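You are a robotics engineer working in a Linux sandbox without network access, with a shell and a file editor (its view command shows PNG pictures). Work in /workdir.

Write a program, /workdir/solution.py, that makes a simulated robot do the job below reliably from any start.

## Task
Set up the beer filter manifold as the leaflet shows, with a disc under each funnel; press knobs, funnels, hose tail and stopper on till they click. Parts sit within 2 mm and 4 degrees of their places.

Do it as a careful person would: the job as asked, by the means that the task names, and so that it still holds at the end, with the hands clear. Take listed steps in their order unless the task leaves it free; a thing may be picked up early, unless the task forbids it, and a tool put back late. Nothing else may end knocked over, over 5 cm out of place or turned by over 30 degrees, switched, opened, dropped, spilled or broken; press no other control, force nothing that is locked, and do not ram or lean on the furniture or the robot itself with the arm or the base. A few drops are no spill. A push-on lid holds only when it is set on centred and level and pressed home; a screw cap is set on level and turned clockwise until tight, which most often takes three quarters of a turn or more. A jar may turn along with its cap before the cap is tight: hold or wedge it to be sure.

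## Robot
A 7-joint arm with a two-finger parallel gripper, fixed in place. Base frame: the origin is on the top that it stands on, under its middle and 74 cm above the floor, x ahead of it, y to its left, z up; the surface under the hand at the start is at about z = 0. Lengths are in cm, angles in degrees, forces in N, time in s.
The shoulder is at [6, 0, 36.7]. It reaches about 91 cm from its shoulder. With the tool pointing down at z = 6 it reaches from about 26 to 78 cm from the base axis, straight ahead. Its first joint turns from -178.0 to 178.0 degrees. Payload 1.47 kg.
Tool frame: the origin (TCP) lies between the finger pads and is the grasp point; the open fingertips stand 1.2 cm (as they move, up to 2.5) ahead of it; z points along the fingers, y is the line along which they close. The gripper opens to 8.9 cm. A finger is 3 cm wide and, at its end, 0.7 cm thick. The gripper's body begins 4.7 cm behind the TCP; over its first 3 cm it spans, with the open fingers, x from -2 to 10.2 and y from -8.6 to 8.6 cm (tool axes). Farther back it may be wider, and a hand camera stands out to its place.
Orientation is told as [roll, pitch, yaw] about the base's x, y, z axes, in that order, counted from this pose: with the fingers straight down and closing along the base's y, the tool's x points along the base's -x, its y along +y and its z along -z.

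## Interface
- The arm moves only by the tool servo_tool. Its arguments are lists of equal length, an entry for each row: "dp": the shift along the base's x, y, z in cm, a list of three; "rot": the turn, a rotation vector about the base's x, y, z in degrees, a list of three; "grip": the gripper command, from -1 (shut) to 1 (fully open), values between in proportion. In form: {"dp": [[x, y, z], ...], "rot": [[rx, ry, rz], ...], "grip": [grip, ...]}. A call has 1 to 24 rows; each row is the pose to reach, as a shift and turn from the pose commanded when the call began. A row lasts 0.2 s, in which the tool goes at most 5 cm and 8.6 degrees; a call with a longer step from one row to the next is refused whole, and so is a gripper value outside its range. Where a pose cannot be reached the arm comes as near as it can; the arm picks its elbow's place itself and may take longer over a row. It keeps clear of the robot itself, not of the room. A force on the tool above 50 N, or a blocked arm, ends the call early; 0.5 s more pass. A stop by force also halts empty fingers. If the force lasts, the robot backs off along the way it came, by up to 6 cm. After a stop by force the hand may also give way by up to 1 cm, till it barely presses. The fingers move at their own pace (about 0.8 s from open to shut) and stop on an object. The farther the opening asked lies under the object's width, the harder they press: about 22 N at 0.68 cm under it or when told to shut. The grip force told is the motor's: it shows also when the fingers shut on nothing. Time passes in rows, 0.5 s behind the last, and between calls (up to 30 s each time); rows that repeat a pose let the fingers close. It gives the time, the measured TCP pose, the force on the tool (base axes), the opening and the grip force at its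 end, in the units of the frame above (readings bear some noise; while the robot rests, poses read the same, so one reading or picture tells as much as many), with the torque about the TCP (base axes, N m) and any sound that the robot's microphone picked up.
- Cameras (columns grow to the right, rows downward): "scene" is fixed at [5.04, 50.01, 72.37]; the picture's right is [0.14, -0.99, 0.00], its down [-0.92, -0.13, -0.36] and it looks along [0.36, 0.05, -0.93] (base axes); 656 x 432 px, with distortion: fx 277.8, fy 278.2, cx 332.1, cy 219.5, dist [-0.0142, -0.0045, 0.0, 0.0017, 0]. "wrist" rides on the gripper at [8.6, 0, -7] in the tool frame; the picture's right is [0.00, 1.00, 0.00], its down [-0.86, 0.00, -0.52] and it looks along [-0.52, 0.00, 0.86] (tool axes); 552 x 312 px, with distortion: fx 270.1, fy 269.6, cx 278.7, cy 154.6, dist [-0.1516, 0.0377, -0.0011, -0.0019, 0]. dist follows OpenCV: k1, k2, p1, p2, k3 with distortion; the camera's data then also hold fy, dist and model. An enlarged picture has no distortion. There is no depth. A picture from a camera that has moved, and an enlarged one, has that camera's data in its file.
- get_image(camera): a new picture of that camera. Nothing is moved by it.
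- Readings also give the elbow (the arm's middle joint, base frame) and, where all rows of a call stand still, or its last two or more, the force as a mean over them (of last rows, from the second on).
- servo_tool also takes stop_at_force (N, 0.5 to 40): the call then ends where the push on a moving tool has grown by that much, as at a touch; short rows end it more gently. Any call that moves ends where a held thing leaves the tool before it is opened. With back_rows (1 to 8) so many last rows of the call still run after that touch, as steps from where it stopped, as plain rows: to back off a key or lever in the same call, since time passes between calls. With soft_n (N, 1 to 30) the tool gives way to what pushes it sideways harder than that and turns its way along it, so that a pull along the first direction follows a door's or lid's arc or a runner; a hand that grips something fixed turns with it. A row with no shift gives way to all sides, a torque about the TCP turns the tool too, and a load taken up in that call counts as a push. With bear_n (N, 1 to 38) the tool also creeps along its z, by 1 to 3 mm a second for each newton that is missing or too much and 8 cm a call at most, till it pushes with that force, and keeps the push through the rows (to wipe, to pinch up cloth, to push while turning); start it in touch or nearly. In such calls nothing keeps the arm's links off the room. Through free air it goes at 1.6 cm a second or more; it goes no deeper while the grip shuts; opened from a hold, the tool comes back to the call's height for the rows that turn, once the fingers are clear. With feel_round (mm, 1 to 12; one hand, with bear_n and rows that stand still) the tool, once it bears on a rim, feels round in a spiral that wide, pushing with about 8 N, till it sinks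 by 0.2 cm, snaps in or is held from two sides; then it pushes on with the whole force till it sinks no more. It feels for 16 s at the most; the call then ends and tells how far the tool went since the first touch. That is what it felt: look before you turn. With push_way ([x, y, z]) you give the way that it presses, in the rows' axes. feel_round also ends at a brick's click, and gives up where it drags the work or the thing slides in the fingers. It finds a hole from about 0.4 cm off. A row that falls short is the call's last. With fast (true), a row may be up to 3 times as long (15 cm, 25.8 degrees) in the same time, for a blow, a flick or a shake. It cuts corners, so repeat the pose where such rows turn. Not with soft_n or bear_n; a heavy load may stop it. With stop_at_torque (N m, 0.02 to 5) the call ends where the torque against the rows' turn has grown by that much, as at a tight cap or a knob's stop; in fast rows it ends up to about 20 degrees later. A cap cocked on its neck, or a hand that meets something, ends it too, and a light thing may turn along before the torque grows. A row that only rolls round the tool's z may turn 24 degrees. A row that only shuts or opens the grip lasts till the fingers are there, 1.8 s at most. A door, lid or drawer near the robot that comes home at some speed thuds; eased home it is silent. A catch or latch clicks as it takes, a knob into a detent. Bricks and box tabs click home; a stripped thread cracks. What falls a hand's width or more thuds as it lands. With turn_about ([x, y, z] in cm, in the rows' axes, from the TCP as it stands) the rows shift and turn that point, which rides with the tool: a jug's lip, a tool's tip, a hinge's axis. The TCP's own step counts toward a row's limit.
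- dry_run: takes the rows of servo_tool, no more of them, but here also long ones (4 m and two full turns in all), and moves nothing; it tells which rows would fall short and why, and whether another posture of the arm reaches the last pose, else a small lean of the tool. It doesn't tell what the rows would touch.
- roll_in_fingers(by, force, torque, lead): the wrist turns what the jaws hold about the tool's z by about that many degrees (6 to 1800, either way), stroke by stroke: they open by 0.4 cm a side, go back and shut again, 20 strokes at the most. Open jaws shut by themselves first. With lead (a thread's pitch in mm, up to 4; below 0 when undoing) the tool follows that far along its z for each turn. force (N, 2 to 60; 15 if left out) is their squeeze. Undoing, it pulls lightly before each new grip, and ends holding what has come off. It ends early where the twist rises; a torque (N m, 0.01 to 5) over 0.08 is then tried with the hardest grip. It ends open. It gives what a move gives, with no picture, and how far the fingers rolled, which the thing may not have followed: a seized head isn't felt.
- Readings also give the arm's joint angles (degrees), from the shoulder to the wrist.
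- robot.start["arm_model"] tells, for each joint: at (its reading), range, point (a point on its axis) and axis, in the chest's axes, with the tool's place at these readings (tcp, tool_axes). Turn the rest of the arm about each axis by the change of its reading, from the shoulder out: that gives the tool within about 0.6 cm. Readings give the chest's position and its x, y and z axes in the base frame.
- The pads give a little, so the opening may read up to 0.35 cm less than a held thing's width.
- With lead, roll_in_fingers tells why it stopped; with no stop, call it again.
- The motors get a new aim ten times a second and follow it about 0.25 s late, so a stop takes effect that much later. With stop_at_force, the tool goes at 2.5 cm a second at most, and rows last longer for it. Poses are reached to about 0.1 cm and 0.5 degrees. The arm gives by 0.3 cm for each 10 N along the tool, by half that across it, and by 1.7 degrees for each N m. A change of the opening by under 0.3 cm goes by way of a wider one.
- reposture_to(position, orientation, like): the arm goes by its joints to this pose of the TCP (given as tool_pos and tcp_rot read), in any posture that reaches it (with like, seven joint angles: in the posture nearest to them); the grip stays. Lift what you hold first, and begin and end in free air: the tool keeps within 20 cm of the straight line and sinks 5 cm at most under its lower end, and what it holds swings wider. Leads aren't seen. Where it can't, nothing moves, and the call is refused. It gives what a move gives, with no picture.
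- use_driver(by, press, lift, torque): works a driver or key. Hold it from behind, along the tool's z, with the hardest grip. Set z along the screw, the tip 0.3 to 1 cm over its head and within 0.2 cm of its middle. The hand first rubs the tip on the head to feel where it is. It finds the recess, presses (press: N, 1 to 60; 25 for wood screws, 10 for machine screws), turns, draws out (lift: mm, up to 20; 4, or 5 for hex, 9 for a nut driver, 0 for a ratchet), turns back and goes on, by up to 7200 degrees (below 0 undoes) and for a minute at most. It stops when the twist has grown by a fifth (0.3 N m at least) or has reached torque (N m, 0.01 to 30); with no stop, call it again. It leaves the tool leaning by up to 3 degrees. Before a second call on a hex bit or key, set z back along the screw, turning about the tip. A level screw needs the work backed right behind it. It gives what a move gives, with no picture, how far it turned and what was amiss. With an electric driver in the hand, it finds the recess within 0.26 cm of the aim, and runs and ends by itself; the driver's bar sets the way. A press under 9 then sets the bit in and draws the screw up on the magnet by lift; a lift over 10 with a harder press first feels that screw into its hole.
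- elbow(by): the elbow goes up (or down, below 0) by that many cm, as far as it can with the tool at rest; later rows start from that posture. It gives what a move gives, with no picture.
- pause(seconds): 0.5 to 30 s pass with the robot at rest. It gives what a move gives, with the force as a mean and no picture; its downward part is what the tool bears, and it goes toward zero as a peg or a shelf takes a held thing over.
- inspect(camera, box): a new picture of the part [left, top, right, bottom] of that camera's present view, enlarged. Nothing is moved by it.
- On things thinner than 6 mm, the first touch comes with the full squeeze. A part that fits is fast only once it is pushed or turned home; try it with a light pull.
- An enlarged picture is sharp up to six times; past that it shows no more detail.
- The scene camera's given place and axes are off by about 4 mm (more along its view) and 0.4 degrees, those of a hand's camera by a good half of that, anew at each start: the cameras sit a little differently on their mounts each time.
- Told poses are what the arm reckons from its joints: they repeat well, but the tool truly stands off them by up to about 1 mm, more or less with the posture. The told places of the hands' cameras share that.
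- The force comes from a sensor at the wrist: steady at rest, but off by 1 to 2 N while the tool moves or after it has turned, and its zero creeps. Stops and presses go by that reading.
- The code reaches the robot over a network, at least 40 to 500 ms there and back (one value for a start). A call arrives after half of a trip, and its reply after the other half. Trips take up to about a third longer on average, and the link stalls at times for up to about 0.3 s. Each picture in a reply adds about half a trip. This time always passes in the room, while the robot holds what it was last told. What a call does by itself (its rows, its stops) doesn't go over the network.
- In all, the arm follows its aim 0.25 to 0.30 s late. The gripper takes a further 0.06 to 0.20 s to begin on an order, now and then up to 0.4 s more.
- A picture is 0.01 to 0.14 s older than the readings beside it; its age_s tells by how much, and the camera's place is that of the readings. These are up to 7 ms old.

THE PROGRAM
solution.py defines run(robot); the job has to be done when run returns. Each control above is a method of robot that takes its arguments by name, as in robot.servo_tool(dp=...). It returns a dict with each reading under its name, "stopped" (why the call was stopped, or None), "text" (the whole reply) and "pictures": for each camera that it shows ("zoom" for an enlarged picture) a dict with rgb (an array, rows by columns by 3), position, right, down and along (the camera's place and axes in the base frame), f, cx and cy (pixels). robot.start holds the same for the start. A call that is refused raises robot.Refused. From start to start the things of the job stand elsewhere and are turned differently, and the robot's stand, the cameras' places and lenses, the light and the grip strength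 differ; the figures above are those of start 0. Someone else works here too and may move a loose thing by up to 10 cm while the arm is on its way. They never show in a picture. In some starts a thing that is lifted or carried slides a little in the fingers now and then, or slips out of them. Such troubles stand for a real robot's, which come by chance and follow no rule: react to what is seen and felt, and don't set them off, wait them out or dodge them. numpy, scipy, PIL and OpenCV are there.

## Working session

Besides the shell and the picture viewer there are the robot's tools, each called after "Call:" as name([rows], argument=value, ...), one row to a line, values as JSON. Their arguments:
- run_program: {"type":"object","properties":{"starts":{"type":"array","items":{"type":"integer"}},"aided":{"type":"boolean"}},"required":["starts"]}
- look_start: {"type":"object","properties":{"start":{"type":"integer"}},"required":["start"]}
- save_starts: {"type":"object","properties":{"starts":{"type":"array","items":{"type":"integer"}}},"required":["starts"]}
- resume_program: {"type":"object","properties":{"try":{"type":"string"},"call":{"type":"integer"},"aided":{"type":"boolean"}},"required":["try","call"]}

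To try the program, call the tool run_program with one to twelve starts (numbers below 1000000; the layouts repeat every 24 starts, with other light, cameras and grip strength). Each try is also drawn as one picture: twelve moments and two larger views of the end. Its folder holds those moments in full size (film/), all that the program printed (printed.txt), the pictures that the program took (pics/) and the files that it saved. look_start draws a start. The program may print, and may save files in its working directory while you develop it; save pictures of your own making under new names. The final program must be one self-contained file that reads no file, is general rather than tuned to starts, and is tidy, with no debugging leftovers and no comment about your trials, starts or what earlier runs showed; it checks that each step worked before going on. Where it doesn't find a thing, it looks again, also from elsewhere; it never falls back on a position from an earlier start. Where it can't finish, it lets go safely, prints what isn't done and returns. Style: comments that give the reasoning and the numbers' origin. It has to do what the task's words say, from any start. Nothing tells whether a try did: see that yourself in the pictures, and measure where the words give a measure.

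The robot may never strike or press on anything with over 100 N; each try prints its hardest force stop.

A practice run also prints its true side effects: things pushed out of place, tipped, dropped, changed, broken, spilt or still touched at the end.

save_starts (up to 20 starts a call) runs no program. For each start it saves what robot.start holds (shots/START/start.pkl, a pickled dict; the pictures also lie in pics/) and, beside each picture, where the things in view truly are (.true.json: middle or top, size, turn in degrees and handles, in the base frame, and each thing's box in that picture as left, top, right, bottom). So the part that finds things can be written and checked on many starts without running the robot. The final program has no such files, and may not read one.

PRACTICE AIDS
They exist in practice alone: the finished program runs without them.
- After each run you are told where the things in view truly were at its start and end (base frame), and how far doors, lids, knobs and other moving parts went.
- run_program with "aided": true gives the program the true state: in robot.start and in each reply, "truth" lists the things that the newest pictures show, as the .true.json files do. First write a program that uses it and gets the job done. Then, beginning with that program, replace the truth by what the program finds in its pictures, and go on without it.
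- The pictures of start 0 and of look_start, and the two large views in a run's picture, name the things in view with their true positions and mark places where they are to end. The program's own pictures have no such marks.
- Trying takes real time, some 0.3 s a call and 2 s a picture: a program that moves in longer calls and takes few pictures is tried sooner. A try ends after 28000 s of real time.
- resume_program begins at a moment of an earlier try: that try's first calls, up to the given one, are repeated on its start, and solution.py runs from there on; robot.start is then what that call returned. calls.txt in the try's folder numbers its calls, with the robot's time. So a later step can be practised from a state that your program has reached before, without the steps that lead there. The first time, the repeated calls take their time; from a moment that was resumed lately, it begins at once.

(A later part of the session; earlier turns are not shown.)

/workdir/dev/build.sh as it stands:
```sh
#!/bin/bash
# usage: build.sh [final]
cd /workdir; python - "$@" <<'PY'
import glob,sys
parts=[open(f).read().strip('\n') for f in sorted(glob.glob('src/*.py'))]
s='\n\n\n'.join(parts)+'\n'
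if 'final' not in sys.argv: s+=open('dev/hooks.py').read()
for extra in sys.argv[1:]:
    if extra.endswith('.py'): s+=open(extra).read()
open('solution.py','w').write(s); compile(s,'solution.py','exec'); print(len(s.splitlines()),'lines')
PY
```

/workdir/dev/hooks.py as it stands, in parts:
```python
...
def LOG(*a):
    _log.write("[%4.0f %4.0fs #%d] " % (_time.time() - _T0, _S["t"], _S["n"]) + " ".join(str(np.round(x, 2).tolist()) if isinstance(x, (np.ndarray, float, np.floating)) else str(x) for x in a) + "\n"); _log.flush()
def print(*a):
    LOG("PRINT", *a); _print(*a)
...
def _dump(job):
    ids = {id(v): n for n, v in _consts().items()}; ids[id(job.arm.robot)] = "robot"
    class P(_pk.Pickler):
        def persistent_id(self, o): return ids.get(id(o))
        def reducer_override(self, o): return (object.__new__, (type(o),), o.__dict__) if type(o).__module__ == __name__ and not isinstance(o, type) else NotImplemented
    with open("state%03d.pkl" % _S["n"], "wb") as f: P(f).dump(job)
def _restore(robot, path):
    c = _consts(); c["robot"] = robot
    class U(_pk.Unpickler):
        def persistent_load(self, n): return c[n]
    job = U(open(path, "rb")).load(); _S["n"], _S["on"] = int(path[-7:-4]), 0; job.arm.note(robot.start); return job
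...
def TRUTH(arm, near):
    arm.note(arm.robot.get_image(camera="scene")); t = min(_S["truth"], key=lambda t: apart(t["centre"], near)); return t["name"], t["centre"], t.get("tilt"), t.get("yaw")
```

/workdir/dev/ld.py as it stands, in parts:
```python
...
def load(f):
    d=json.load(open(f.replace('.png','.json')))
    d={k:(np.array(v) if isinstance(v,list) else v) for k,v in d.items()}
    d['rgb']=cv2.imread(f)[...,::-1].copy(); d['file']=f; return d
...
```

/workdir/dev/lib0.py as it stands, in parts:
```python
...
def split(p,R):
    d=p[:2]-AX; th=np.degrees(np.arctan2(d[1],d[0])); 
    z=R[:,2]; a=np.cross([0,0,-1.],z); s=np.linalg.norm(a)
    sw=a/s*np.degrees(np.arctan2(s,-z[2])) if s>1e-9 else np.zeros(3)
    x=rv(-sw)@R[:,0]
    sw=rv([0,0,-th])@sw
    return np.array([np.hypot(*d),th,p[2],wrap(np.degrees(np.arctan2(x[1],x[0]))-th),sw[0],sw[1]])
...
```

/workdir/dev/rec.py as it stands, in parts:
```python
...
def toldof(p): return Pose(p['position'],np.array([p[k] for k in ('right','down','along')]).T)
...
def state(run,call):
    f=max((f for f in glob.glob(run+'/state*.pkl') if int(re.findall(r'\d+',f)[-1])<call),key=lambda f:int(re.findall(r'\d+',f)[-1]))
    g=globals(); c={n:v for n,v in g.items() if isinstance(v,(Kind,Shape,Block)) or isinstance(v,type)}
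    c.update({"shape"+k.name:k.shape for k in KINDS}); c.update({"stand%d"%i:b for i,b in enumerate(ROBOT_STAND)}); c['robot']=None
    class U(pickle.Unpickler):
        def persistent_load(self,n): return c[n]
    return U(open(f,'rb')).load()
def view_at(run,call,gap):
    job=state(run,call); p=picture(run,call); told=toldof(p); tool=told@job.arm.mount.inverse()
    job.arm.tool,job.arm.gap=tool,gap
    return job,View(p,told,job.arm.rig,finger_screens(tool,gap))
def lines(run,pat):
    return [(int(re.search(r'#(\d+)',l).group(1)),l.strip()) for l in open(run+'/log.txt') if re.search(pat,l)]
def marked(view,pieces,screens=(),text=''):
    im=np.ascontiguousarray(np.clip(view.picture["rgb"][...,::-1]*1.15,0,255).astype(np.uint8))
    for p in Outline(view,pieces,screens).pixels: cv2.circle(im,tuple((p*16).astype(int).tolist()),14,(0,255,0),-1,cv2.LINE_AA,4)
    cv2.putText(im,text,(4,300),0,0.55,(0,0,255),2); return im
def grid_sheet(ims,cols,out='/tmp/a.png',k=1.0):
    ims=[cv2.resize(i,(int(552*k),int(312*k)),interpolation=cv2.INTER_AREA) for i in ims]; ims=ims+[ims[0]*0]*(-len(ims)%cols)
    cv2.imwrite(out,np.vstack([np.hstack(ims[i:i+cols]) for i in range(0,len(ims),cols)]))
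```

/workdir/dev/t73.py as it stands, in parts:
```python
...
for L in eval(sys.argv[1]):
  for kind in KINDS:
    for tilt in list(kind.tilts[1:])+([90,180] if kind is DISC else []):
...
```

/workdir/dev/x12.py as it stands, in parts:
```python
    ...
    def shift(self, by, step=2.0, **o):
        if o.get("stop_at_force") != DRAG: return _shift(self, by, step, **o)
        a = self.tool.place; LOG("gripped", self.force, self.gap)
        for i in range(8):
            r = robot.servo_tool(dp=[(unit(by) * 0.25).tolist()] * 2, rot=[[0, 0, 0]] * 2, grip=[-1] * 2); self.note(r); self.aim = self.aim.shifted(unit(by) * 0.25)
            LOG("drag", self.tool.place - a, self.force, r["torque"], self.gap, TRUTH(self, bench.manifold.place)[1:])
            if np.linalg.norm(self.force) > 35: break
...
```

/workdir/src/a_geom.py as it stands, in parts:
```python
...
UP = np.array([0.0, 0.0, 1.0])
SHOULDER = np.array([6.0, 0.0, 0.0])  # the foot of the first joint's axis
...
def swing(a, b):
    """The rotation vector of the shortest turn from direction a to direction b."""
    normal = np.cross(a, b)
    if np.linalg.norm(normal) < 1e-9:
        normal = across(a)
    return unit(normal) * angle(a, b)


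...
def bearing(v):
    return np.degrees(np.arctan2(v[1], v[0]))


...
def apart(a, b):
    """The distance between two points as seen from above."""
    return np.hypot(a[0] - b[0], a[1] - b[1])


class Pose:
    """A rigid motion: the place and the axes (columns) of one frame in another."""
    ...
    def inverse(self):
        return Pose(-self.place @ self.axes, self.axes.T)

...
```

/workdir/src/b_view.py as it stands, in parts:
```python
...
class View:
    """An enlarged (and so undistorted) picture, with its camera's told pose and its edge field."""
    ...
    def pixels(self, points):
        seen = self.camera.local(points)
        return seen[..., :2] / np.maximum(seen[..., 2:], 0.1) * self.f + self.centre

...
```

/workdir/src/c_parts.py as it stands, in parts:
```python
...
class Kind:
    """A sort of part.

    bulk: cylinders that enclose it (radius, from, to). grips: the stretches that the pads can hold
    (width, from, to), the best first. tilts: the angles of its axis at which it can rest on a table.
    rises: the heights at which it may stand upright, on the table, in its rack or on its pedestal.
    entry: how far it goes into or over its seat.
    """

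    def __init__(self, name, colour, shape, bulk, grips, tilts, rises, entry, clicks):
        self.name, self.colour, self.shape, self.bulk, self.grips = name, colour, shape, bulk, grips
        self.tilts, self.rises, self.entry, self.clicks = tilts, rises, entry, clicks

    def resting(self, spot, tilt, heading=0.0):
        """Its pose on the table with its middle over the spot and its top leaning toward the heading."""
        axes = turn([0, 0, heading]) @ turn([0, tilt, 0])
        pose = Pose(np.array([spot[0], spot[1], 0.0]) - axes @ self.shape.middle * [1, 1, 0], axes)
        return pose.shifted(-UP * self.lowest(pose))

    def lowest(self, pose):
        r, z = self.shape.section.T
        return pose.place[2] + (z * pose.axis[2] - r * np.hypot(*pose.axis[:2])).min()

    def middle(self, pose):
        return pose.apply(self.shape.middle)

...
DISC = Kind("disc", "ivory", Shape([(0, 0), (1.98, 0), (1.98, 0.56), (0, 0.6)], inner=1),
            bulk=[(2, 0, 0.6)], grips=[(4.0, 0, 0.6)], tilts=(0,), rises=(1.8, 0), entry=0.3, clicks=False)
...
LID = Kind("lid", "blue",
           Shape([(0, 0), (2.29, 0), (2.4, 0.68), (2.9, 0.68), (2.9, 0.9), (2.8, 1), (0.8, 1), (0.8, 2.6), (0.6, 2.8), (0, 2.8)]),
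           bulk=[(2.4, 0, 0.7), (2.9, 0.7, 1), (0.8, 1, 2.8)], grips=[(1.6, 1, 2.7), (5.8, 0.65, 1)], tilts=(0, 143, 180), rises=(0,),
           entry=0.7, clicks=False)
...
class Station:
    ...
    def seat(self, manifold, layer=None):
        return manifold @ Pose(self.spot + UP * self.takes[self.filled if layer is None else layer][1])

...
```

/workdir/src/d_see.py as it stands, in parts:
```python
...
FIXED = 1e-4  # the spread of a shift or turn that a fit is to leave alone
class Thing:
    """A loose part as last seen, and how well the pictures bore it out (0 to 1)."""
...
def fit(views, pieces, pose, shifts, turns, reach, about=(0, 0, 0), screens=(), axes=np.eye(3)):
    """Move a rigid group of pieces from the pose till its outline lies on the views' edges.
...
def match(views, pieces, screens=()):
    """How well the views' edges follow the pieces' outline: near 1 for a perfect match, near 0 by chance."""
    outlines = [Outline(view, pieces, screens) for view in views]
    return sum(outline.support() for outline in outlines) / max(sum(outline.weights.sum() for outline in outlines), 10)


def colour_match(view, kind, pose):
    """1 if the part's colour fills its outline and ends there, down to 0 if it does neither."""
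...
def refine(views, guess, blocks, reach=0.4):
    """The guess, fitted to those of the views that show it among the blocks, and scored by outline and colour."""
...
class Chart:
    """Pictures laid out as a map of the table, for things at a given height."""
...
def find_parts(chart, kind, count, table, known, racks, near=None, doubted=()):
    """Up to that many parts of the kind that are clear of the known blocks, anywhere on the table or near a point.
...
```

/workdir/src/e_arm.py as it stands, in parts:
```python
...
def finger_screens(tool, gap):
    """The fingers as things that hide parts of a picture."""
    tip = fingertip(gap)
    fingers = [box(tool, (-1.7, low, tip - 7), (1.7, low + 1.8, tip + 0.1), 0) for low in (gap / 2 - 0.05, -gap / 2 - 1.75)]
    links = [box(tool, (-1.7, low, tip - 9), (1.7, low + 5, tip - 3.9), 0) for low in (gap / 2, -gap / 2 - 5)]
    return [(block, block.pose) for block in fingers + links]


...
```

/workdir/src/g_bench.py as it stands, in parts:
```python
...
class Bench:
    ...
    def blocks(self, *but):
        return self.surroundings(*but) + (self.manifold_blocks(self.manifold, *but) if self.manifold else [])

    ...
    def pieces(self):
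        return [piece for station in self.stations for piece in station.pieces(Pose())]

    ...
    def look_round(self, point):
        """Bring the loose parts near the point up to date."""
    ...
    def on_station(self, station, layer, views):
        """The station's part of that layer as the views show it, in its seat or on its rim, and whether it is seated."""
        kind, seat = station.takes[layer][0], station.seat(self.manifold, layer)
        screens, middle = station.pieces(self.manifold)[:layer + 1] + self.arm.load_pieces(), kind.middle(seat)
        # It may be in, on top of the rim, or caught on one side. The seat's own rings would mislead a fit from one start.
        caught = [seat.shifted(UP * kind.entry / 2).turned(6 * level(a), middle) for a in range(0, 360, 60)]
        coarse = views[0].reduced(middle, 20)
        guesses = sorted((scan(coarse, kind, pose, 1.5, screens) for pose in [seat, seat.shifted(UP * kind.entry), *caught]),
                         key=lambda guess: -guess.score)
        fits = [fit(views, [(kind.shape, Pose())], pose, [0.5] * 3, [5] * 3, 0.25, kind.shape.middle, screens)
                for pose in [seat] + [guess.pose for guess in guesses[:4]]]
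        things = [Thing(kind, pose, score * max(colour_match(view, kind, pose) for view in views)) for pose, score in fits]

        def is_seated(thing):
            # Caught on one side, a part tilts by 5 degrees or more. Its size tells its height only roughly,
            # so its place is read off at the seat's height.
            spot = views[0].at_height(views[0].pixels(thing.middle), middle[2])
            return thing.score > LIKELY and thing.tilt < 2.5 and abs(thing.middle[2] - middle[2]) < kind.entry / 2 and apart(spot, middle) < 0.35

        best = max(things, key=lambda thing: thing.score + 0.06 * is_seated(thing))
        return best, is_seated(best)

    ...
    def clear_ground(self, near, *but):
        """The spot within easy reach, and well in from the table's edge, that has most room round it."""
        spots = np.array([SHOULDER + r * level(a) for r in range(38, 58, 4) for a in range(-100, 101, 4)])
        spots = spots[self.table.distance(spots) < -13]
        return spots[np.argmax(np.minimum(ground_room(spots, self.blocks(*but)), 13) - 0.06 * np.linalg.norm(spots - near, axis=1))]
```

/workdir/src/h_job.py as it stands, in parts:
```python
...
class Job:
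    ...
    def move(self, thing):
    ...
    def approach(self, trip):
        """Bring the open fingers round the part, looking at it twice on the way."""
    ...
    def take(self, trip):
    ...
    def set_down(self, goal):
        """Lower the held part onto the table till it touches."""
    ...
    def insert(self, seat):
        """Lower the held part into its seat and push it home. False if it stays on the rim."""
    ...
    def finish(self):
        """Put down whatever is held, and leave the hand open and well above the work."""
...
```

```bash
cd /workdir && cat > dev/t74.py <<'EOF'
exec(open('/workdir/dev/rec.py').read())
for run,calls in (('runs/047_start46',(582,585)),('runs/047_start46',(616,619)),('runs/048_start46',(577,580)),('runs/048_start46',(616,619))):
    cs=[int(l.split()[0]) for l in open(run+'/calls.txt') if l.strip().endswith('inspect') and int(l.split()[0])>540]
    if 'A' not in globals(): A=state('runs/042_start46',541)
    job=A; st=job.unsure[-1]; b=job.bench; seat=st.seat(b.manifold); V=[]
    print(cs)
    fs=sorted(glob.glob(run+'/pics/*_zoom.png'))[-len(cs):]
    i=min(range(len(cs)),key=lambda i:abs(cs[i]-calls[0]))
    for f in fs[i:i+2]:
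        p=load(f); told=toldof(p); V.append(View(p,told,job.arm.rig,finger_screens(told@job.arm.mount.inverse(),5.7)))
    V=V[::-1]; scr=st.pieces(b.manifold)[:2]
    for v in V:
        hp,hs=fit([v],st.pieces(Pose()),b.manifold,(0.5,0.5,FIXED),[FIXED]*3,0.3,st.seat(Pose()).place,[(DISC.shape,seat)])
        dp,ds=fit([v],[(DISC.shape,Pose())],seat,(0.5,0.5,FIXED),[FIXED]*3,0.25,DISC.shape.middle,scr)
        print('  view: head d',(hp.place-b.manifold.place).round(2),round(hs,2),'disc d',(dp.place-seat.place).round(2),round(ds,2))
    for sh,tu in (([0.5]*3,[5]*3),([0.5]*3,[1]*3),((0.5,0.5,FIXED),[FIXED]*3)):
        pose,s=fit(V,[(DISC.shape,Pose())],seat,sh,tu,0.25,DISC.shape.middle,scr); print(run,calls,(DISC.middle(pose)-DISC.middle(seat)).round(2),swing(UP,pose.axis).round(1),round(s,2))
EOF
OMP_NUM_THREADS=1 python dev/t74.py
```

```text
[544, 547, 548, 582, 585, 586, 616, 619, 620]
  view: head d [ 0.01  0.   -0.  ] 0.81 disc d [-0.09 -0.06 -0.  ] 0.95
  view: head d [0.04 0.06 0.  ] 0.79 disc d [-0.06 -0.01 -0.  ] 0.8
runs/047_start46 (582, 585) [-0.09 -0.06 -0.01] [-2.8  1.1  0. ] 0.87
runs/047_start46 (582, 585) [-0.09 -0.06 -0.02] [-2.2  0.9  0. ] 0.84
runs/047_start46 (582, 585) [-0.09 -0.05 -0.  ] [-0.  0.  0.] 0.73
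[544, 547, 548, 582, 585, 586, 616, 619, 620]
  view: head d [-0.01  0.01  0.  ] 0.8 disc d [-0.09 -0.07 -0.  ] 0.94
  view: head d [-0.    0.02  0.  ] 0.78 disc d [-0.09 -0.05 -0.  ] 0.81
runs/047_start46 (616, 619) [-0.1  -0.07  0.04] [-2.1  1.6  0. ] 0.88
runs/047_start46 (616, 619) [-0.1  -0.07  0.03] [-1.7  1.3  0. ] 0.88
runs/047_start46 (616, 619) [-0.09 -0.06 -0.  ] [-0.  0.  0.] 0.85
[577, 580, 581, 616, 619, 620]
  view: head d [0.06 0.07 0.  ] 0.82 disc d [ 0.03  0.07 -0.  ] 0.86
  view: head d [0.11 0.06 0.  ] 0.87 disc d [ 0.08  0.06 -0.  ] 0.87
runs/048_start46 (577, 580) [0.02 0.06 0.  ] [-0.4  3.7  0. ] 0.78
runs/048_start46 (577, 580) [ 0.04  0.05 -0.05] [ 0.1  0.5 -0. ] 0.89
runs/048_start46 (577, 580) [ 0.06  0.06 -0.  ] [-0.  0.  0.] 0.77
[577, 580, 581, 616, 619, 620]
  view: head d [0.03 0.02 0.  ] 0.79 disc d [-0.06  0.09 -0.  ] 0.93
  view: head d [0.05 0.09 0.  ] 0.83 disc d [-0.04  0.16 -0.  ] 0.94
runs/048_start46 (616, 619) [-0.03  0.09 -0.11] [-0.8 -0.2  0. ] 0.97
runs/048_start46 (616, 619) [-0.03  0.09 -0.11] [-0.7 -0.1  0. ] 0.97
runs/048_start46 (616, 619) [-0.06  0.09 -0.  ] [0. 0. 0.] 0.8
```

```bash
cd /workdir && python - <<'EOF'
import sys; sys.path.insert(0,'dev'); from sub import sub
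sub('g_bench.py',('''        fits = [fit(views, [(kind.shape, Pose())], pose, [0.5] * 3, [5] * 3, 0.25, kind.shape.middle, screens)
                for pose in [seat] + [guess.pose for guess in guesses[:4]]]
''','''        fits = [fit(views, [(kind.shape, Pose())], pose, [0.5] * 3, [turns] * 3, 0.25, kind.shape.middle, screens)
                for pose, turns in [(seat, 1), (seat, 5)] + [(guess.pose, 5) for guess in guesses[:4]]]
'''))
sub('c_parts.py',('tilts=(0, 143, 180), rises=(0,),','tilts=(0, 65, 143, 180), rises=(0,),'),
('''(width, from, to), the best first. tilts: the angles of its axis at which it can rest on a table.
''','''(width, from, to), the best first. tilts: the angles of its axis at which it can be left on a table
    (a lid that is left at 65 settles upright).
'''))
EOF
cat > dev/t75.py <<'EOF'
exec(open('/workdir/dev/rec.py').read())
run='runs/042_start46'
cs=[int(l.split()[0]) for l in open(run+'/calls.txt') if l.strip().endswith('inspect')]
for n,l in lines(run,'check disc')[2:14]:
    job=state(run,n); i=max(j for j,c in enumerate(cs) if c<=n); st=job.bench.stations[-1]
    use=[cs[i-1],cs[i-2]] if 'views 2' in l else [cs[i]]
    V=[view_at(run,c,5.7)[1] for c in use]; st=[s for s in job.bench.stations if s.name=='right socket'][0]; job.arm.load=None
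    t,ok=job.bench.on_station(st,1,V); print(l[-60:],'|',ok,round(t.score,2),round(t.tilt,1))
EOF
OMP_NUM_THREADS=1 python dev/t75.py; sed -i 's/for kind in KINDS:/for kind in [KINDS[i] for i in eval(sys.argv[2])]:/' dev/t73.py; OMP_NUM_THREADS=1 timeout 400 python dev/t73.py "[3]" "[6]"
```

```text
]   check disc False 0.79 dz 0.24 off 0.58 tilt 7.33 views 1 | False 0.79 7.3
7]   check disc False 0.71 dz 0.27 off 0.6 tilt 8.36 views 2 | False 0.79 6.9
5]   check disc False 0.8 dz 0.23 off 0.76 tilt 7.42 views 2 | False 0.88 7.2
]   check disc False 0.87 dz 0.26 off 0.84 tilt 7.85 views 2 | False 0.77 6.9
3]   check disc False 0.7 dz 0.31 off 0.58 tilt 8.73 views 2 | False 0.64 6.9
]   check disc False 0.79 dz 0.21 off 0.61 tilt 7.52 views 2 | False 0.8 7.2
8]   check disc False 0.8 dz 0.26 off 0.78 tilt 7.67 views 2 | False 0.87 7.3
]   check disc False 0.81 dz 0.29 off 0.86 tilt 7.46 views 2 | False 0.81 7.4
6]   check disc False 0.7 dz 0.27 off 0.63 tilt 7.42 views 2 | False 0.65 6.9
]   check disc False 0.79 dz 0.25 off 0.61 tilt 7.52 views 2 | False 0.81 7.2
1]   check disc False 0.8 dz 0.24 off 0.75 tilt 7.46 views 2 | False 0.9 7.1
]   check disc False 0.85 dz 0.24 off 0.82 tilt 7.89 views 2 | False 0.74 6.6
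3 lid 65 ['left socket a25 w1.6'] 7s
3 lid 143 ['t65 a-90 w5.8', 'left socket a-13 w1.6'] 73s
3 lid 180 ['t143 a-155 w5.8', 't65 a-90 w5.8', 'left socket a-13 w1.6'] 114s
```

```bash
cd /workdir && cat > dev/x14.py <<'EOF'
def experiment(robot):
    job = _restore(robot, "/workdir/runs/042_start46/state540.pkl"); arm, bench = job.arm, job.bench
    job.unsure = []
    t = min((t for t in bench.loose if t.kind is LID), key=lambda t: apart(t.middle, (35, 46)))
    spot = bench.clear_ground(t.middle, t)
    trip = next(filter(None, (job.planner.trip(t, LID.resting(spot, tilt, bearing(SHOULDER - spot) + s), [], bench.blocks(t)) for tilt in (105, 100) for s in (0, 70, -70))))
    job.approach(trip); job.take(trip); job.set_down(trip.goal); LOG("left", TRUTH(arm, spot))
    for i in range(4):
        try:
            t = min((t for t in bench.loose if t.kind is LID), key=lambda t: apart(t.middle, spot))
            if job.stale: bench.look_round(job.stale.pop()); t = min((t for t in bench.loose if t.kind is LID), key=lambda t: apart(t.middle, spot))
            LOG("thing", t.middle, t.tilt, t.score)
            if t.tilt < 5: break
            _dump(job)
            if 50 < t.tilt < 120:
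                bench.loose.remove(t); bench.look_round(t.middle); continue
            job.move(t); LOG("left", TRUTH(arm, spot))
        except Setback as s: LOG("setback", s)
    job.finish()
EOF
dev/build.sh dev/x14.py; grep -n "tilts" src/*.py
```

```text
2137 lines
src/c_parts.py:64:    (width, from, to), the best first. tilts: the angles of its axis at which it can be left on a table
src/c_parts.py:70:    def __init__(self, name, colour, shape, bulk, grips, tilts, rises, entry, clicks):
src/c_parts.py:72:        self.tilts, self.rises, self.entry, self.clicks = tilts, rises, entry, clicks
src/c_parts.py:96:            bulk=[(1.2, 0, 2)], grips=[(2.4, 0, 1.9)], tilts=(0, 90, 180), rises=(0,), entry=1.1, clicks=True)
src/c_parts.py:101:            tilts=(0, 90), rises=(0, 1), entry=1.4, clicks=True)
src/c_parts.py:104:               bulk=[(0.6, 0, 1.4), (1.05, 1.4, 3.2)], grips=[(2.1, 1.4, 3.1)], tilts=(0, 90, 180), rises=(0, 1),
src/c_parts.py:110:            tilts=(0, 70, 90, 180), rises=(0, 1), entry=2.6, clicks=False)
src/c_parts.py:112:            bulk=[(2, 0, 0.6)], grips=[(4.0, 0, 0.6)], tilts=(0,), rises=(1.8, 0), entry=0.3, clicks=False)
src/c_parts.py:116:              bulk=[(2.9, 0, 1.4), (2.8, 1.4, 6.8)], grips=[(5.6, 4.8, 6.8)], tilts=(0, 90, 180), rises=(0,), entry=0.8, clicks=True)
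src/c_parts.py:119:           bulk=[(2.4, 0, 0.7), (2.9, 0.7, 1), (0.8, 1, 2.8)], grips=[(1.6, 1, 2.7), (5.8, 0.65, 1)], tilts=(0, 65, 143, 180), rises=(0,),
src/d_see.py:87:                for tilt in kind.tilts[1:] for heading in range(0, 360, 360 if tilt == 180 else 15)]
src/g_bench.py:188:            # Caught on one side, a part tilts by 5 degrees or more. Its size tells its height only roughly,
src/h_job.py:111:        for slide, tilt, swerve in itertools.product(slides, thing.kind.tilts, (0, 70, -70)):
```

Call:
resume_program(try="042_start46", call=540, aided=true)

```text
start 46: the program crashed; ended at 1103 s after 20 calls; force stops 0; side effects: none; picture: runs/049_start46/film.png
truly, at the start (base frame, cm): filter manifold middle [22.4, 21.3, 4.1], turned -103.0 degrees; filter head middle [7.4, -26.2, 2.7], turned 7.0 degrees; sintered disc middle [30.7, -6.7, 2.1], turned -93.0 degrees; funnel lid middle [22.3, 46.9, 1.4], turned 158.0 degrees; filter head middle [10.1, -35.3, 2.7], turned 137.0 degrees; sintered disc middle [30.2, -14.7, 2.1], turned -93.0 degrees; funnel lid middle [35.7, 46.8, 1.4], turned 98.0 degrees; filter head middle [20.5, -22.1, 3.7], turned -92.0 degrees; sintered disc middle [29.8, -22.7, 2.1], turned -93.0 degrees; funnel lid middle [34.0, 72.5, 1.4], turned 35.0 degrees; filter funnel middle [29.3, 57.1, 3.4], turned 6.0 degrees; valve knob middle [41.8, 31.2, 1.0], turned 92.0 degrees; filter funnel middle [11.8, 51.2, 3.4], turned 54.0 degrees; valve knob middle [41.2, 17.4, 1.0], turned 10.0 degrees; filter funnel middle [11.7, 65.5, 3.4], turned -103.0 degrees; valve knob middle [51.8, 52.6, 1.0], turned -31.0 degrees
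truly, at the end (base frame, cm): filter manifold middle [22.3, 21.3, 4.1], turned -103.0 degrees; funnel lid middle [22.3, 46.9, 1.4], turned 158.0 degrees; funnel lid middle [-5.1, 41.6, 1.4], turned -171.0 degrees; funnel lid middle [34.0, 72.5, 1.4], turned 35.0 degrees; filter funnel middle [29.3, 57.1, 3.4], turned 6.0 degrees; filter funnel middle [11.8, 51.2, 3.4], turned 54.0 degrees; filter funnel middle [11.7, 65.5, 3.4], turned -103.0 degrees; end stopper middle [26.1, 36.3, 6.6], turned 122.0 degrees
Traceback (most recent call last):
  File "solution.py", line 2114, in run
    try: globals().get("experiment", _run)(robot)
         ~~~~~~~~~~~~~~~~~~~~~~~~~~~~~~~~~^^^^^^^
  File "solution.py", line 2125, in experiment
    job.approach(trip); job.take(trip); job.set_down(trip.goal); LOG("left", TRUTH(arm, spot))
                                        ~~~~~~~~~~~~^^^^^^^^^^^
  File "solution.py", line 1819, in set_down
    bench.go(stance.arrival, stance.joints)
    ~~~~~~~~^^^^^^^^^^^^^^^^^^^^^^^^^^^^^^^
  File "solution.py", line 1401, in go
    if not (self.arm.load and self.planner.carry(self.lane(self.arm.aim.place, pose.place), pose, joints, self.blocks())):
                              ~~~~~~~~~~~~~~~~~~^^^^^^^^^^^^^^^^^^^^^^^^^^^^^^^^^^^^^^^^^^^^^^^^^^^^^^^^^^^^^^^^^^^^^^^^
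  File "solution.py", line 2003, in <lambda>
    setattr(cls, name, lambda self, *a, **k: f(old, self, *a, **k))
                                             ~^^^^^^^^^^^^^^^^^^^^
  File "solution.py", line 2089, in _
    t, n = _S["t"], _S["n"]; r = old(self, lane, goal, joints, blocks)
                                 ~~~^^^^^^^^^^^^^^^^^^^^^^^^^^^^^^^^^^
  File "solution.py", line 1355, in carry
    return arm.rows(through([arm.aim, *poses], 2.0)) and arm.line(goal)
           ~~~~~~~~^^^^^^^^^^^^^^^^^^^^^^^^^^^^^^^^^
  File "solution.py", line 1012, in rows
    if not self.run("servo_tool", batch[-1], **self.offsets(batch), **options):
           ~~~~~~~~^^^^^^^^^^^^^^^^^^^^^^^^^^^^^^^^^^^^^^^^^^^^^^^^^^^^^^^^^^^
  File "solution.py", line 2003, in <lambda>
    setattr(cls, name, lambda self, *a, **k: f(old, self, *a, **k))
                                             ~^^^^^^^^^^^^^^^^^^^^
  File "solution.py", line 2072, in _
    t = self.tool; r = old(self, control, *a, **k)
                       ~~~^^^^^^^^^^^^^^^^^^^^^^^^
  File "solution.py", line 1006, in run
    raise Dropped("it slipped out of the fingers")
<run_path>.Dropped: it slipped out of the fingers
```

```bash
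cd /workdir && cat runs/049_start46/log.txt | cut -c1-230 | head -70; sed -n 60,330p src/d_see.py
```

```text
[  30 1073s #546]   look 0.92 d [0.06, 0.04, 0.0] tilt 0.0 low -0.0 along% -0.24
[  35 1078s #549]   look 0.86 d [0.08, 0.01, 0.0] tilt 0.0 low 0.0 along% 0.26
[  47 1092s #556]   took err [-0.01, 0.04, 0.08] gap 1.6 F [-0.1, 0.1, -0.5]
[  48 1092s #557]   load 0.82 d [0.08, 0.01, -0.0] turn [-0.22, 0.26, 0.18]
[  63 1103s #559]     STOPPED stopped in row 15: the held thing left the tool; the commanded pose is now the measured one [4.91, 37.72, 6.93] [-1.2, -0.9, -2.2] 0.0
[  63 1103s #559] Traceback (most recent call last):
  File "solution.py", line 2114, in run
    try: globals().get("experiment", _run)(robot)
         ~~~~~~~~~~~~~~~~~~~~~~~~~~~~~~~~~^^^^^^^
  File "solution.py", line 2125, in experiment
    job.approach(trip); job.take(trip); job.set_down(trip.goal); LOG("left", TRUTH(arm, spot))
                                        ~~~~~~~~~~~~^^^^^^^^^^^
  File "solution.py", line 1819, in set_down
    bench.go(stance.arrival, stance.joints)
    ~~~~~~~~^^^^^^^^^^^^^^^^^^^^^^^^^^^^^^^
  File "solution.py", line 1401, in go
    if not (self.arm.load and self.planner.carry(self.lane(self.arm.aim.place, pose.place), pose, joints, self.blocks())):
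                              ~~~~~~~~~~~~~~~~~~^^^^^^^^^^^^^^^^^^^^^^^^^^^^^^^^^^^^^^^^^^^^^^^^^^^^^^^^^^^^^^^^^^^^^^^^
  File "solution.py", line 2003, in <lambda>
    setattr(cls, name, lambda self, *a, **k: f(old, self, *a, **k))
                                             ~^^^^^^^^^^^^^^^^^^^^
  File "solution.py", line 2089, in _
    t, n = _S["t"], _S["n"]; r = old(self, lane, goal, joints, blocks)
                                 ~~~^^^^^^^^^^^^^^^^^^^^^^^^^^^^^^^^^^
  File "solution.py", line 1355, in carry
    return arm.rows(through([arm.aim, *poses], 2.0)) and arm.line(goal)
           ~~~~~~~~^^^^^^^^^^^^^^^^^^^^^^^^^^^^^^^^^
  File "solution.py", line 1012, in rows
    if not self.run("servo_tool", batch[-1], **self.offsets(batch), **options):
           ~~~~~~~~^^^^^^^^^^^^^^^^^^^^^^^^^^^^^^^^^^^^^^^^^^^^^^^^^^^^^^^^^^^
  File "solution.py", line 2003, in <lambda>
    setattr(cls, name, lambda self, *a, **k: f(old, self, *a, **k))
                                             ~^^^^^^^^^^^^^^^^^^^^
  File "solution.py", line 2072, in _
    t = self.tool; r = old(self, control, *a, **k)
                       ~~~^^^^^^^^^^^^^^^^^^^^^^^^
  File "solution.py", line 1006, in run
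    raise Dropped("it slipped out of the fingers")
<run_path>.Dropped: it slipped out of the fingers

    # In the hand's shadow, a disc may be no lighter than what is round it.
    areas = ("shaded ivory" if kind is DISC else kind.colour, inside > 0), (kind.colour, (outside > 0.3) & (outside < 0.9))
    share, spill = (view.tint(colour)[mask].sum() / max((view.valid[mask] > 0).sum(), 1) for colour, mask in areas)
    # Shadows and highlights, and the funnel's bore and collar, take up to two thirds of the outline.
    return min(1.0, share / 0.33) * (1.0 if kind.colour in ("steel", "black") else max(1 - 2 * spill, 0))


def scan(view, kind, pose, reach, screens=(), plane=np.eye(3)[:2]):
    """Slide the part in a plane, within reach of the pose, to where its outline agrees best."""
    outline = Outline(view, [(kind.shape, pose)], screens, spacing=3.0)
    if len(outline.points) < 20:
        return Thing(kind, pose, 0.0)
    total, middle = np.cumsum(outline.weights), kind.middle(pose)
    keep = np.searchsorted(total, np.linspace(0, total[-1], 70, endpoint=False))
    steps = np.arange(-reach, reach + 0.01, min(0.22, 2.2 / view.scale(middle)))
    shifts = np.dstack(np.meshgrid(steps, steps)).reshape(-1, 2) @ plane
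    moves = (view.pixels(middle + shifts) - view.pixels(middle)).astype(np.float32)
    field = sample(view.field, outline.pixels[keep].astype(np.float32) + moves[:, None])
    scores = field.reshape(len(shifts), -1) @ outline.doubled[keep].ravel() / len(keep)
    return Thing(kind, pose.shifted(shifts[scores.argmax()]), scores.max())


def guesses_near(view, kind, spot, toppled, screens=()):
    """How the part might rest within 2.8 cm of the spot: upright, or else in any other way."""
    view = view.reduced(spot, 10)
    if toppled:
        return [scan(view, kind, kind.resting(spot, tilt, heading), 2.8, screens)
                for tilt in kind.tilts[1:] for heading in range(0, 360, 360 if tilt == 180 else 15)]
    # One picture can't tell a part on the table from one that stands a little higher on the same line of sight.
    guess = scan(view, kind, kind.resting(spot, 0).shifted(UP * kind.rises[0]), 2.8, screens)
    sight = guess.middle - view.camera.place
    return [Thing(kind, guess.pose.shifted(sight * (rise - kind.rises[0]) / sight[2]), guess.score) for rise in kind.rises]


def refine(views, guess, blocks, reach=0.4):
    """The guess, fitted to those of the views that show it among the blocks, and scored by outline and colour."""
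    kind, screens = guess.kind, screens_near(blocks, guess.middle)
    views = [view for view in views if guess.shows_in(view, screens)]
    if not views:
        return Thing(kind, guess.pose, 0.0)
    lean = 1.0 if guess.tilt < 4 or guess.tilt > 176 else 12.0
    pose, score = fit(views, [(kind.shape, Pose())], guess.pose, [0.7] * 3, [lean] * 3, reach, kind.shape.middle, screens)
    return Thing(kind, pose, score * np.mean([colour_match(view, kind, pose) for view in views]))


def grounded(thing, eye, within):
    """The part set straight and moved along the line of sight to a height at which it can rest, if one is that near."""
    kind, pose, sight = thing.kind, thing.pose, thing.middle - eye
    if thing.tilt < 3.5:
        pose = Pose(thing.middle - kind.shape.middle)
    drop = min((rise - kind.lowest(pose) for rise in (kind.rises if thing.tilt < 3.5 else [0])), key=abs)
    return Thing(kind, pose.shifted(sight * drop / min(sight[2], -1)) if abs(drop) < within else pose, thing.score)


def best_of(views, guesses, tries, blocks):
    """The most promising guesses that differ from each other, refined."""
    chosen = []
    for guess in sorted(guesses, key=lambda g: -g.score):
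        rivals = [other for other in chosen if guess.is_like(other, 2, 181)]
        if len(rivals) < 5 and not any(guess.is_like(other, 0.6, 10) for other in rivals):
            chosen.append(guess)
        if len(chosen) == tries:
            break
    things = sorted((refine(views, guess, blocks) for guess in chosen), key=lambda thing: -thing.score)
    # The guesses for a lying part are 15 degrees apart, which is more than one fit makes up for.
    for thing, swerve in itertools.product([thing for thing in things if 20 < thing.tilt < 160][:3], (-7, 7)):
        view = max(views, key=lambda view: view.margin(thing.middle)).reduced(thing.middle, 10)
        pose = thing.pose.turned(swerve * UP, thing.middle)
        things.append(refine(views, scan(view, thing.kind, pose, 0.8, screens_near(blocks, thing.middle)), blocks))
    return things


def balance(rig, views):
    """Take the camera's colour cast from the ring round the robot, which is mostly bare grey table."""
    ring = np.array([SHOULDER + r * level(a) for r in range(22, 50, 2) for a in range(-90, 91, 2)])
    colours = np.vstack([sample(view.rgb, view.pixels(ring[view.shows(ring)])) for view in views])
    rig.cast = np.median(colours / colours.mean(1, keepdims=True), 0).astype(np.float32)


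def calibrate(rig, views, pieces, pose):
    """Fit the camera's mounting and the manifold together, to views of it from several sides."""
    so_far = np.zeros(9)
    for reach in (16, 12, 8, 5, 4):
        outlines = [Outline(view, [(shape, pose @ own) for shape, own in pieces]) for view in views]
        searches = [(outline.view.camera, EdgeSearch(outline, reach)) for outline in outlines if len(outline.points)]
        rates = np.vstack([np.c_[-search.motion(camera.place, camera.axes), search.motion(pose.place)[:, [0, 1, 5]]]
                           for camera, search in searches])
        change = settle([search for _, search in searches], rates, [0.3] * 6 + [1, 1, 2], np.geomspace(reach / 2, 1, 4), so_far)
        rig.error, so_far = rig.error @ Pose(change[:3], turn(change[3:6])), so_far + change
        pose = pose.turned(UP * change[8], pose.place).shifted([*change[6:8], 0])
    return pose


class Chart:
    """Pictures laid out as a map of the table, for things at a given height."""

    CELL = 0.4
    GRID = np.dstack(np.meshgrid(np.arange(-24, 90, CELL), np.arange(-90, 90, CELL), [0.0], indexing="ij"))

    def __init__(self, views):
        self.views = views

    def layer(self, image_of, z):
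        total, count = np.zeros((2, *self.GRID.shape[:2]), np.float32)
        for view in self.views:
            pixels = view.pixels(self.GRID + UP * z)
            shown = sample(view.valid, pixels) > 200
            total += sample(image_of(view), pixels) * shown
            count += shown
        return total / np.maximum(count, 0.5)

    def colour(self, name, z, blur=0.4):
        return cv2.GaussianBlur(self.layer(lambda view: view.tint(name), z), (0, 0), blur / self.CELL)

    def lightness(self, z):
        """As a logarithm, so that a step in it is the same in light and shade; about 0 on the table."""
        grey = np.log(self.layer(lambda view: view.rgb[..., 1], z) + 1)
        return np.clip(grey - np.median(grey[grey > 0]), -0.7, 0.7) * (grey > 0)

    def best_pose(self, marks, headings):
        """The level pose that best lays marks (a layer, points, a weight) on their layers, and its score."""
        rows, columns = self.GRID.shape[:2]
        marks = [(np.pad(layer * weight / len(points), 200), points) for layer, points, weight in marks]
        best = (-9.0, None)
        for heading in headings:
            axes, total = turn([0, 0, heading]), np.zeros((rows, columns), np.float32)
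            for layer, points in marks:
                for i, j in np.round(np.array(points) @ axes[:2, :2].T / self.CELL).astype(int) + 200:
                    total += layer[i:i + rows, j:j + columns]
            if total.max() > best[0]:
                best = total.max(), Pose(self.GRID.reshape(-1, 3)[total.argmax()], axes)
        return best[1], best[0]

    def covered(self, blocks, z, room=0.0):
        mask = np.zeros(self.GRID.shape[:2], bool)
        for block in blocks:
            span = np.linalg.norm(block.half) + block.margin + room
            part = tuple(slice(*np.maximum((block.pose.place[i] + [-span, span] - self.GRID[0, 0, i]) / self.CELL, 0).astype(int))
                         for i in (0, 1))
            mask[part] |= block.distance(self.GRID[part] + UP * z) < room
        return mask


def grid(xs, ys):
    return list(itertools.product(xs, ys))


def find_table(chart):
    """A box round the table's top, which measures 85 by 130 cm and lies square to the robot, from its long edges."""
    grey, x, y = chart.lightness(0), 42.5, 65
    ends, sides = (cv2.dilate(np.minimum(np.abs(cv2.blur(np.gradient(grey, axis=axis), size)), 0.1), np.ones((3, 3), np.uint8))
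                   for axis, size in ((0, (15, 1)), (1, (1, 15))))
    marks = [(ends, grid([-x, x], np.linspace(-y, y, 30)), 1.0), (sides, grid(np.linspace(-x, x, 20), [-y, y]), 1.0)]
    return box(chart.best_pose(marks, [0])[0], (-x, -y, -30), (x, y, 30), 0)


def find_leaflet(chart, table):
    """The leaflet's frame: on the table at the middle of its lower edge, with x toward its back.

    It faces the robot from the table's far half, and its border is some 1.7 times as light as what is round it.
    """
    far_half, along = chart.covered([table], 0) & (chart.GRID[..., 0] > table.pose.place[0]), range(-20, 21, 4)
    marks = [(chart.lightness(0.5) - 2 * ~far_half, grid([0.3], along), 2.0), (chart.lightness(0), grid([-0.8], along), -2.0)]
    for up in (4, 10, 16):
        layer, x = chart.lightness(up * np.sin(LEAFLET_SLOPE)), up * np.cos(LEAFLET_SLOPE)
        marks += [(layer, grid([x], [-20.2, 20.2]), 1.0), (layer, grid([x], [-22, 22]), -1.0)]
    pose, score = chart.best_pose(marks, np.arange(-30, 30, 1.5))
    return pose if score > 2 else None


def slid(views, pieces, guess, about=(0, 0, 0), screens=()):
    """The level pose within 1.8 cm and 9 degrees of the guess at which the pieces' outline agrees best, and how well."""
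    centre, steps = guess.apply(about), np.arange(-1.8, 1.81, 0.2)
    outlines = [Outline(view.reduced(centre, 10), [(shape, guess @ own) for shape, own in pieces], screens) for view in views]
    shifts, results = np.array([(x, y, 0) for x, y in grid(steps, steps)]), []
    for degrees in np.arange(-9, 9.1, 0.75):
        pose, total = guess.turned(degrees * UP, centre), np.zeros(len(shifts))
        for outline in outlines:
            pixels = outline.view.pixels(pose.apply(guess.local(outline.points)) + shifts[:, None])
            total += (sample(outline.view.field, pixels) * outline.doubled).sum(2) @ outline.weights
        results.append((pose.shifted(shifts[total.argmax()]), total.max()))
    return max(results, key=lambda pair: pair[1])


def find_manifold(chart, pieces):
    """Guesses come from its two blue end plates and its red port; the outlines of its fittings settle which one holds."""
    blue = chart.colour("blue", 4.5)
    marks = [(blue, grid([-18.1, 18.1], range(-4, 5, 2)), 1.0), (blue, grid([-20.5, 20.5], [-3, 0, 3]), -0.5),
             (chart.colour("red", 6.2, 0.6), [(15.5, 0)], 0.7)]
    guesses = sorted((chart.best_pose(marks, sector) for sector in np.arange(0, 360, 2.0).reshape(12, -1)), key=lambda pair: -pair[1])
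    return max((slid(chart.views, pieces, pose) for pose, _ in guesses[:4]), key=lambda pair: pair[1])[0]


def find_racks(chart, known):
    """Blocks for the two white racks, as far as they show."""
    blocks = []
    for half, top in RACKS:
        layer, along = chart.colour("pale", top) * ~chart.covered(known + blocks, top - 1), np.linspace(0.6 - half, half - 0.6, 8)
        marks = [(layer, grid(along, [-1.4, 1.4]), 1.0), (layer, grid(along[::2], [-2.6, 2.6]), -0.5),
                 (layer, grid([-half - 0.7, half + 0.7], [-1, 1]), -0.3)]
        pose, score = chart.best_pose(marks, np.arange(0, 180, 2.0))
        if score > 0.35:
            blocks += [box(pose, (-half, -1.95, 0), (half, 1.95, top), 0.25), box(pose, (-half, -3.2, 0), (half, 3.2, 0.5), 0.1)]
    return blocks


def curved_edges(view):
    """The density of edges, less those that run in one direction, over about a head's width."""
    blur, strength = 1.5 * view.f / view.camera.place[2], np.linalg.norm(view.field, axis=2)
    clear = strength > 0.6
    return cv2.GaussianBlur(strength * clear, (0, 0), blur) - np.linalg.norm(cv2.GaussianBlur(view.field * clear[..., None], (0, 0), blur), axis=2)


def find_parts(chart, kind, count, table, known, racks, near=None, doubted=()):
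    """Up to that many parts of the kind that are clear of the known blocks, anywhere on the table or near a point.

    Racks are those of the blocks that a part may stand in. Doubted things are those that a closer look did not bear out; their like ranks lower.
    """
    z = kind.shape.middle[2] + np.mean(kind.rises) / 2
    # Steel is as grey as the table, so only its curved edges give it away.
    signs = 4 * chart.layer(curved_edges, z + 1) if kind is HEAD else chart.colour(kind.colour, z)
    signs *= chart.covered([table], 0, -1) & ~chart.covered(set(known) - set(racks), min(z, 1.5), 0.8 if kind is HEAD else 0)
    if near is not None:
        signs *= np.linalg.norm(chart.GRID[..., :2] - near[:2], axis=2) < 16
    found, things = [], []
    # The last rounds are for a part that most of the views don't show.
    for least, toppled in itertools.product((0.4, 0.17), (False, True)):
        guesses, taken = [], known + [block for thing in found if thing.score > SURE for block in thing.blocks(0) + thing.stand()]
        points = chart.GRID[(signs > least) & ~chart.covered(taken[len(known):], z, 2)]
        squares = np.round(points / 4) * 4
        for spot in np.unique(squares, axis=0):
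            here, screens = (squares == spot).all(1), screens_near(taken, spot)
            shown = {view: view.sees(points[here] + UP * z, screens).mean() for view in chart.views if view.margin(spot) > 0}
            for view in sorted(filter(shown.get, shown), key=lambda view: -view.margin(spot) - 400 * shown[view])[:2 - toppled]:
                guesses += guesses_near(view, kind, spot, toppled, screens)
        guesses = [guess for guess in guesses if guess.score > 0.2 and is_free(guess, taken)]
        for thing in best_of(chart.views, guesses, (10 + 4 * count) * (1 + 2 * toppled), taken):
            # The table's own edge, and the floor beyond it, lend their lines to anything near them.
            doubts = sum(thing.is_like(other, 1.2) for other in doubted) + (table.distance(thing.middle) > -7)
            things.append(Thing(kind, thing.pose, thing.score * 0.75 ** doubts))
        found = []
        for thing in sorted(things, key=lambda thing: -thing.score):
            if thing.score > LIKELY and len(found) < count and is_free(thing, known + [b for f in found for b in f.blocks(0) + f.stand()]):
                found.append(thing)
        if len(found) == count and found[-1].score > SURE and (toppled or near is None):
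            break
    return found


def is_free(thing, blocks):
    """Does the part rest on or near the table, without its body cutting deeply into any of the blocks?"""
    # A stem may stand in a rack's hole, but not in another part.
    body, whole = (clearances(placed(thing.kind.balls(least), [thing.pose]), blocks)[0] for least in (1.0, 0.0))
    gaps = np.where([block.is_round for block in blocks], whole, body) + [block.margin for block in blocks]
    core = np.array([thing.pose.apply(UP * thing.kind.grips[0][2]), thing.middle + min(0.4, thing.kind.shape.height / 4) * UP])
    return -1 < thing.kind.lowest(thing.pose) and (gaps > -0.6).all() and all(block.distance(core).min() > -block.margin for block in blocks)
```

```bash
cd /workdir && cat > dev/x14.py <<'EOF'
def experiment(robot):
    job = _restore(robot, "/workdir/runs/042_start46/state540.pkl"); arm, bench = job.arm, job.bench
    job.unsure = []
    for near in ((22, 47), (35, 46), (34, 72)):
        t = min((t for t in bench.loose if t.kind is LID), key=lambda t: apart(t.middle, near))
        spot = bench.clear_ground(t.middle, t)
        trip = next(filter(None, (job.planner.trip(t, LID.resting(spot, tilt, bearing(SHOULDER - spot) + s), [], bench.blocks(t)) for tilt in (105, 100) for s in (0, 70, -70))))
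        try: job.approach(trip); job.take(trip); job.set_down(trip.goal); LOG("left", TRUTH(arm, spot)); break
        except Setback as s:
            LOG("setback", s); arm.shift(5 * UP, 1.0); bench.look_round(arm.tool.place)
    bench.loose.pop(); job.stale.append(spot)
    for i in range(5):
        try:
            if job.stale: bench.look_round(job.stale.pop())
            t = min((t for t in bench.loose if t.kind is LID), key=lambda t: apart(t.middle, spot))
            LOG("thing", t.middle, t.tilt, t.score)
            if t.tilt < 5: break
            _dump(job)
            if 50 < t.tilt < 120:
                bench.loose.remove(t); job.stale.append(t.middle); continue
            job.move(t); spot = bench.loose[-1].middle; LOG("left", TRUTH(arm, spot))
        except Setback as s: LOG("setback", s); arm.shift(5 * UP, 1.0); job.stale.append(arm.tool.place)
    job.finish()
EOF
dev/build.sh dev/x14.py; ls runs | tail -3
```

```text
2141 lines
047_start46
048_start46
049_start46
```

Call:
resume_program(try="042_start46", call=540, aided=true)

```text
start 46: the program ran to its end; ended at 1141 s after 37 calls; force stops 0; side effects: none; picture: runs/050_start46/film.png
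truly, at the start (base frame, cm): filter manifold middle [22.4, 21.3, 4.1], turned -103.0 degrees; filter head middle [7.4, -26.2, 2.7], turned 7.0 degrees; sintered disc middle [30.7, -6.7, 2.1], turned -93.0 degrees; funnel lid middle [22.3, 46.9, 1.4], turned 158.0 degrees; filter head middle [10.1, -35.3, 2.7], turned 137.0 degrees; sintered disc middle [30.2, -14.7, 2.1], turned -93.0 degrees; funnel lid middle [35.7, 46.8, 1.4], turned 98.0 degrees; filter head middle [20.5, -22.1, 3.7], turned -92.0 degrees; sintered disc middle [29.8, -22.7, 2.1], turned -93.0 degrees; funnel lid middle [34.0, 72.5, 1.4], turned 35.0 degrees; filter funnel middle [29.3, 57.1, 3.4], turned 6.0 degrees; valve knob middle [41.8, 31.2, 1.0], turned 92.0 degrees; filter funnel middle [11.8, 51.2, 3.4], turned 54.0 degrees; valve knob middle [41.2, 17.4, 1.0], turned 10.0 degrees; filter funnel middle [11.7, 65.5, 3.4], turned -103.0 degrees; valve knob middle [51.8, 52.6, 1.0], turned -31.0 degrees
truly, at the end (base frame, cm): filter manifold middle [22.3, 21.3, 4.1], turned -103.0 degrees; filter head middle [22.5, 21.3, 8.3], turned 134.0 degrees; sintered disc middle [24.8, 30.6, 10.9], turned -22.0 degrees; funnel lid middle [2.3, 37.6, 1.5], turned -131.0 degrees; filter head middle [20.3, 12.1, 8.3], turned -154.0 degrees; sintered disc middle [22.4, 21.3, 10.9], turned 25.0 degrees; funnel lid middle [35.7, 46.8, 1.4], turned 98.0 degrees; filter head middle [24.8, 30.5, 8.3], turned 68.0 degrees; sintered disc middle [20.3, 12.8, 11.1], turned -87.0 degrees; funnel lid middle [34.0, 72.5, 1.4], turned 35.0 degrees; filter funnel middle [29.3, 57.1, 3.4], turned 6.0 degrees; valve knob middle [17.5, 22.5, 5.8], turned -90.0 degrees; filter funnel middle [11.8, 51.2,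 3.4], turned 54.0 degrees; valve knob middle [19.7, 31.7, 5.8], turned 112.0 degrees; filter funnel middle [11.7, 65.5, 3.4], turned -103.0 degrees; valve knob middle [15.2, 13.2, 5.8], turned 82.0 degrees
```

```bash
cd /workdir && d=$(ls -d runs/0* | tail -1); echo $d; cut -c1-230 $d/log.txt | head -60
```

```text
runs/050_start46
[  30 1078s #546]   look 0.92 d [0.06, -0.02, 0.0] tilt 0.0 low -0.0 along% -0.12
[  33 1083s #549]   look 0.87 d [0.08, 0.05, 0.0] tilt 0.0 low 0.0 along% 0.37
[  39 1095s #555]   took err [-0.0, -0.01, 0.0] gap 1.6 F [0.0, -0.3, -0.6]
[  41 1095s #556]   load 0.78 d [-0.03, 0.01, 0.05] turn [-0.01, 0.2, 0.0]
[  48 1106s #558]   carry True len 22.02 of 20.96 s 10.6 calls 2 dj 41.24
[  55 1116s #563] left ('funnel lid', [2.3, 37.6, 1.5], 141, -131.0)
[  65 1133s #574] look_round [2.03, 37.79, 0.0] gone [] new [('lid', [2.4, 37.5, 1.4], 0, np.float64(0.6))]
[  65 1133s #574] thing [2.4, 37.46, 1.4] 0.0 0.6
[  68 1141s #576] END
```

```bash
cd /workdir && cat > dev/t76.py <<'EOF'
exec(open('/workdir/dev/rec.py').read())
import time
run='runs/050_start46'; job=state('runs/042_start46',541); b=job.bench
fs=sorted(glob.glob(run+'/pics/*_zoom.png'))[-3:]; V=[]
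for f in fs:
    p=load(f); told=toldof(p); V.append(View(p,told,job.arm.rig,finger_screens(told@job.arm.mount.inverse(),2.9)))
spot=np.array([2.3,37.6,0]); b.loose=[t for t in b.loose if not(t.kind is LID and apart(t.middle,(22,47))<3)]
res=[]
for h in range(0,360,15):
    t=refine(V,Thing(LID,LID.resting(spot,141,h),1),b.blocks()); res.append(t)
res.sort(key=lambda t:-t.score)
for t in res[:4]: print(t.middle.round(2),round(t.tilt,1),round(bearing(t.pose.axis)),round(t.score,2),round(LID.lowest(t.pose),2),[round(match([v],[(LID.shape,t.pose)]),2) for v in V],[round(colour_match(v,LID,t.pose),2) for v in V])
t0=time.time(); f=find_parts(Chart(V),LID,1,b.table,b.blocks(),b.racks,spot+2*UP); print([(t.middle.round(2),t.tilt,t.score) for t in f],time.time()-t0)
def crop(v,t):
    im=marked(v,[(LID.shape,t.pose)]); c=v.pixels(t.middle).astype(int); im=np.pad(im,((60,60),(60,60),(0,0))); return cv2.resize(im[c[1]+15:c[1]+105,c[0]-20:c[0]+140],(552,312),interpolation=cv2.INTER_CUBIC)
grid_sheet([crop(v,t) for t in (res[0],f[0]) for v in V],3)
EOF
OMP_NUM_THREADS=1 python dev/t76.py
```

```text
[ 2.32 37.57  1.33] 141.2 -15 0.95 -0.13 [np.float64(0.96), np.float64(0.95), np.float64(0.95)] [np.float64(1.0), np.float64(1.0), np.float64(1.0)]
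[ 2.32 37.57  1.33] 141.2 -15 0.95 -0.13 [np.float64(0.96), np.float64(0.95), np.float64(0.95)] [np.float64(1.0), np.float64(1.0), np.float64(1.0)]
[ 2.32 37.57  1.33] 141.2 -15 0.95 -0.13 [np.float64(0.96), np.float64(0.95), np.float64(0.95)] [np.float64(1.0), np.float64(1.0), np.float64(1.0)]
[ 2.32 37.57  1.34] 141.1 -15 0.95 -0.13 [np.float64(0.96), np.float64(0.95), np.float64(0.95)] [np.float64(1.0), np.float64(1.0), np.float64(1.0)]
[(array([ 2.45, 37.49,  1.61]), np.float64(0.1735199508143286), np.float64(0.606375205675744))] 0.5751934051513672
```

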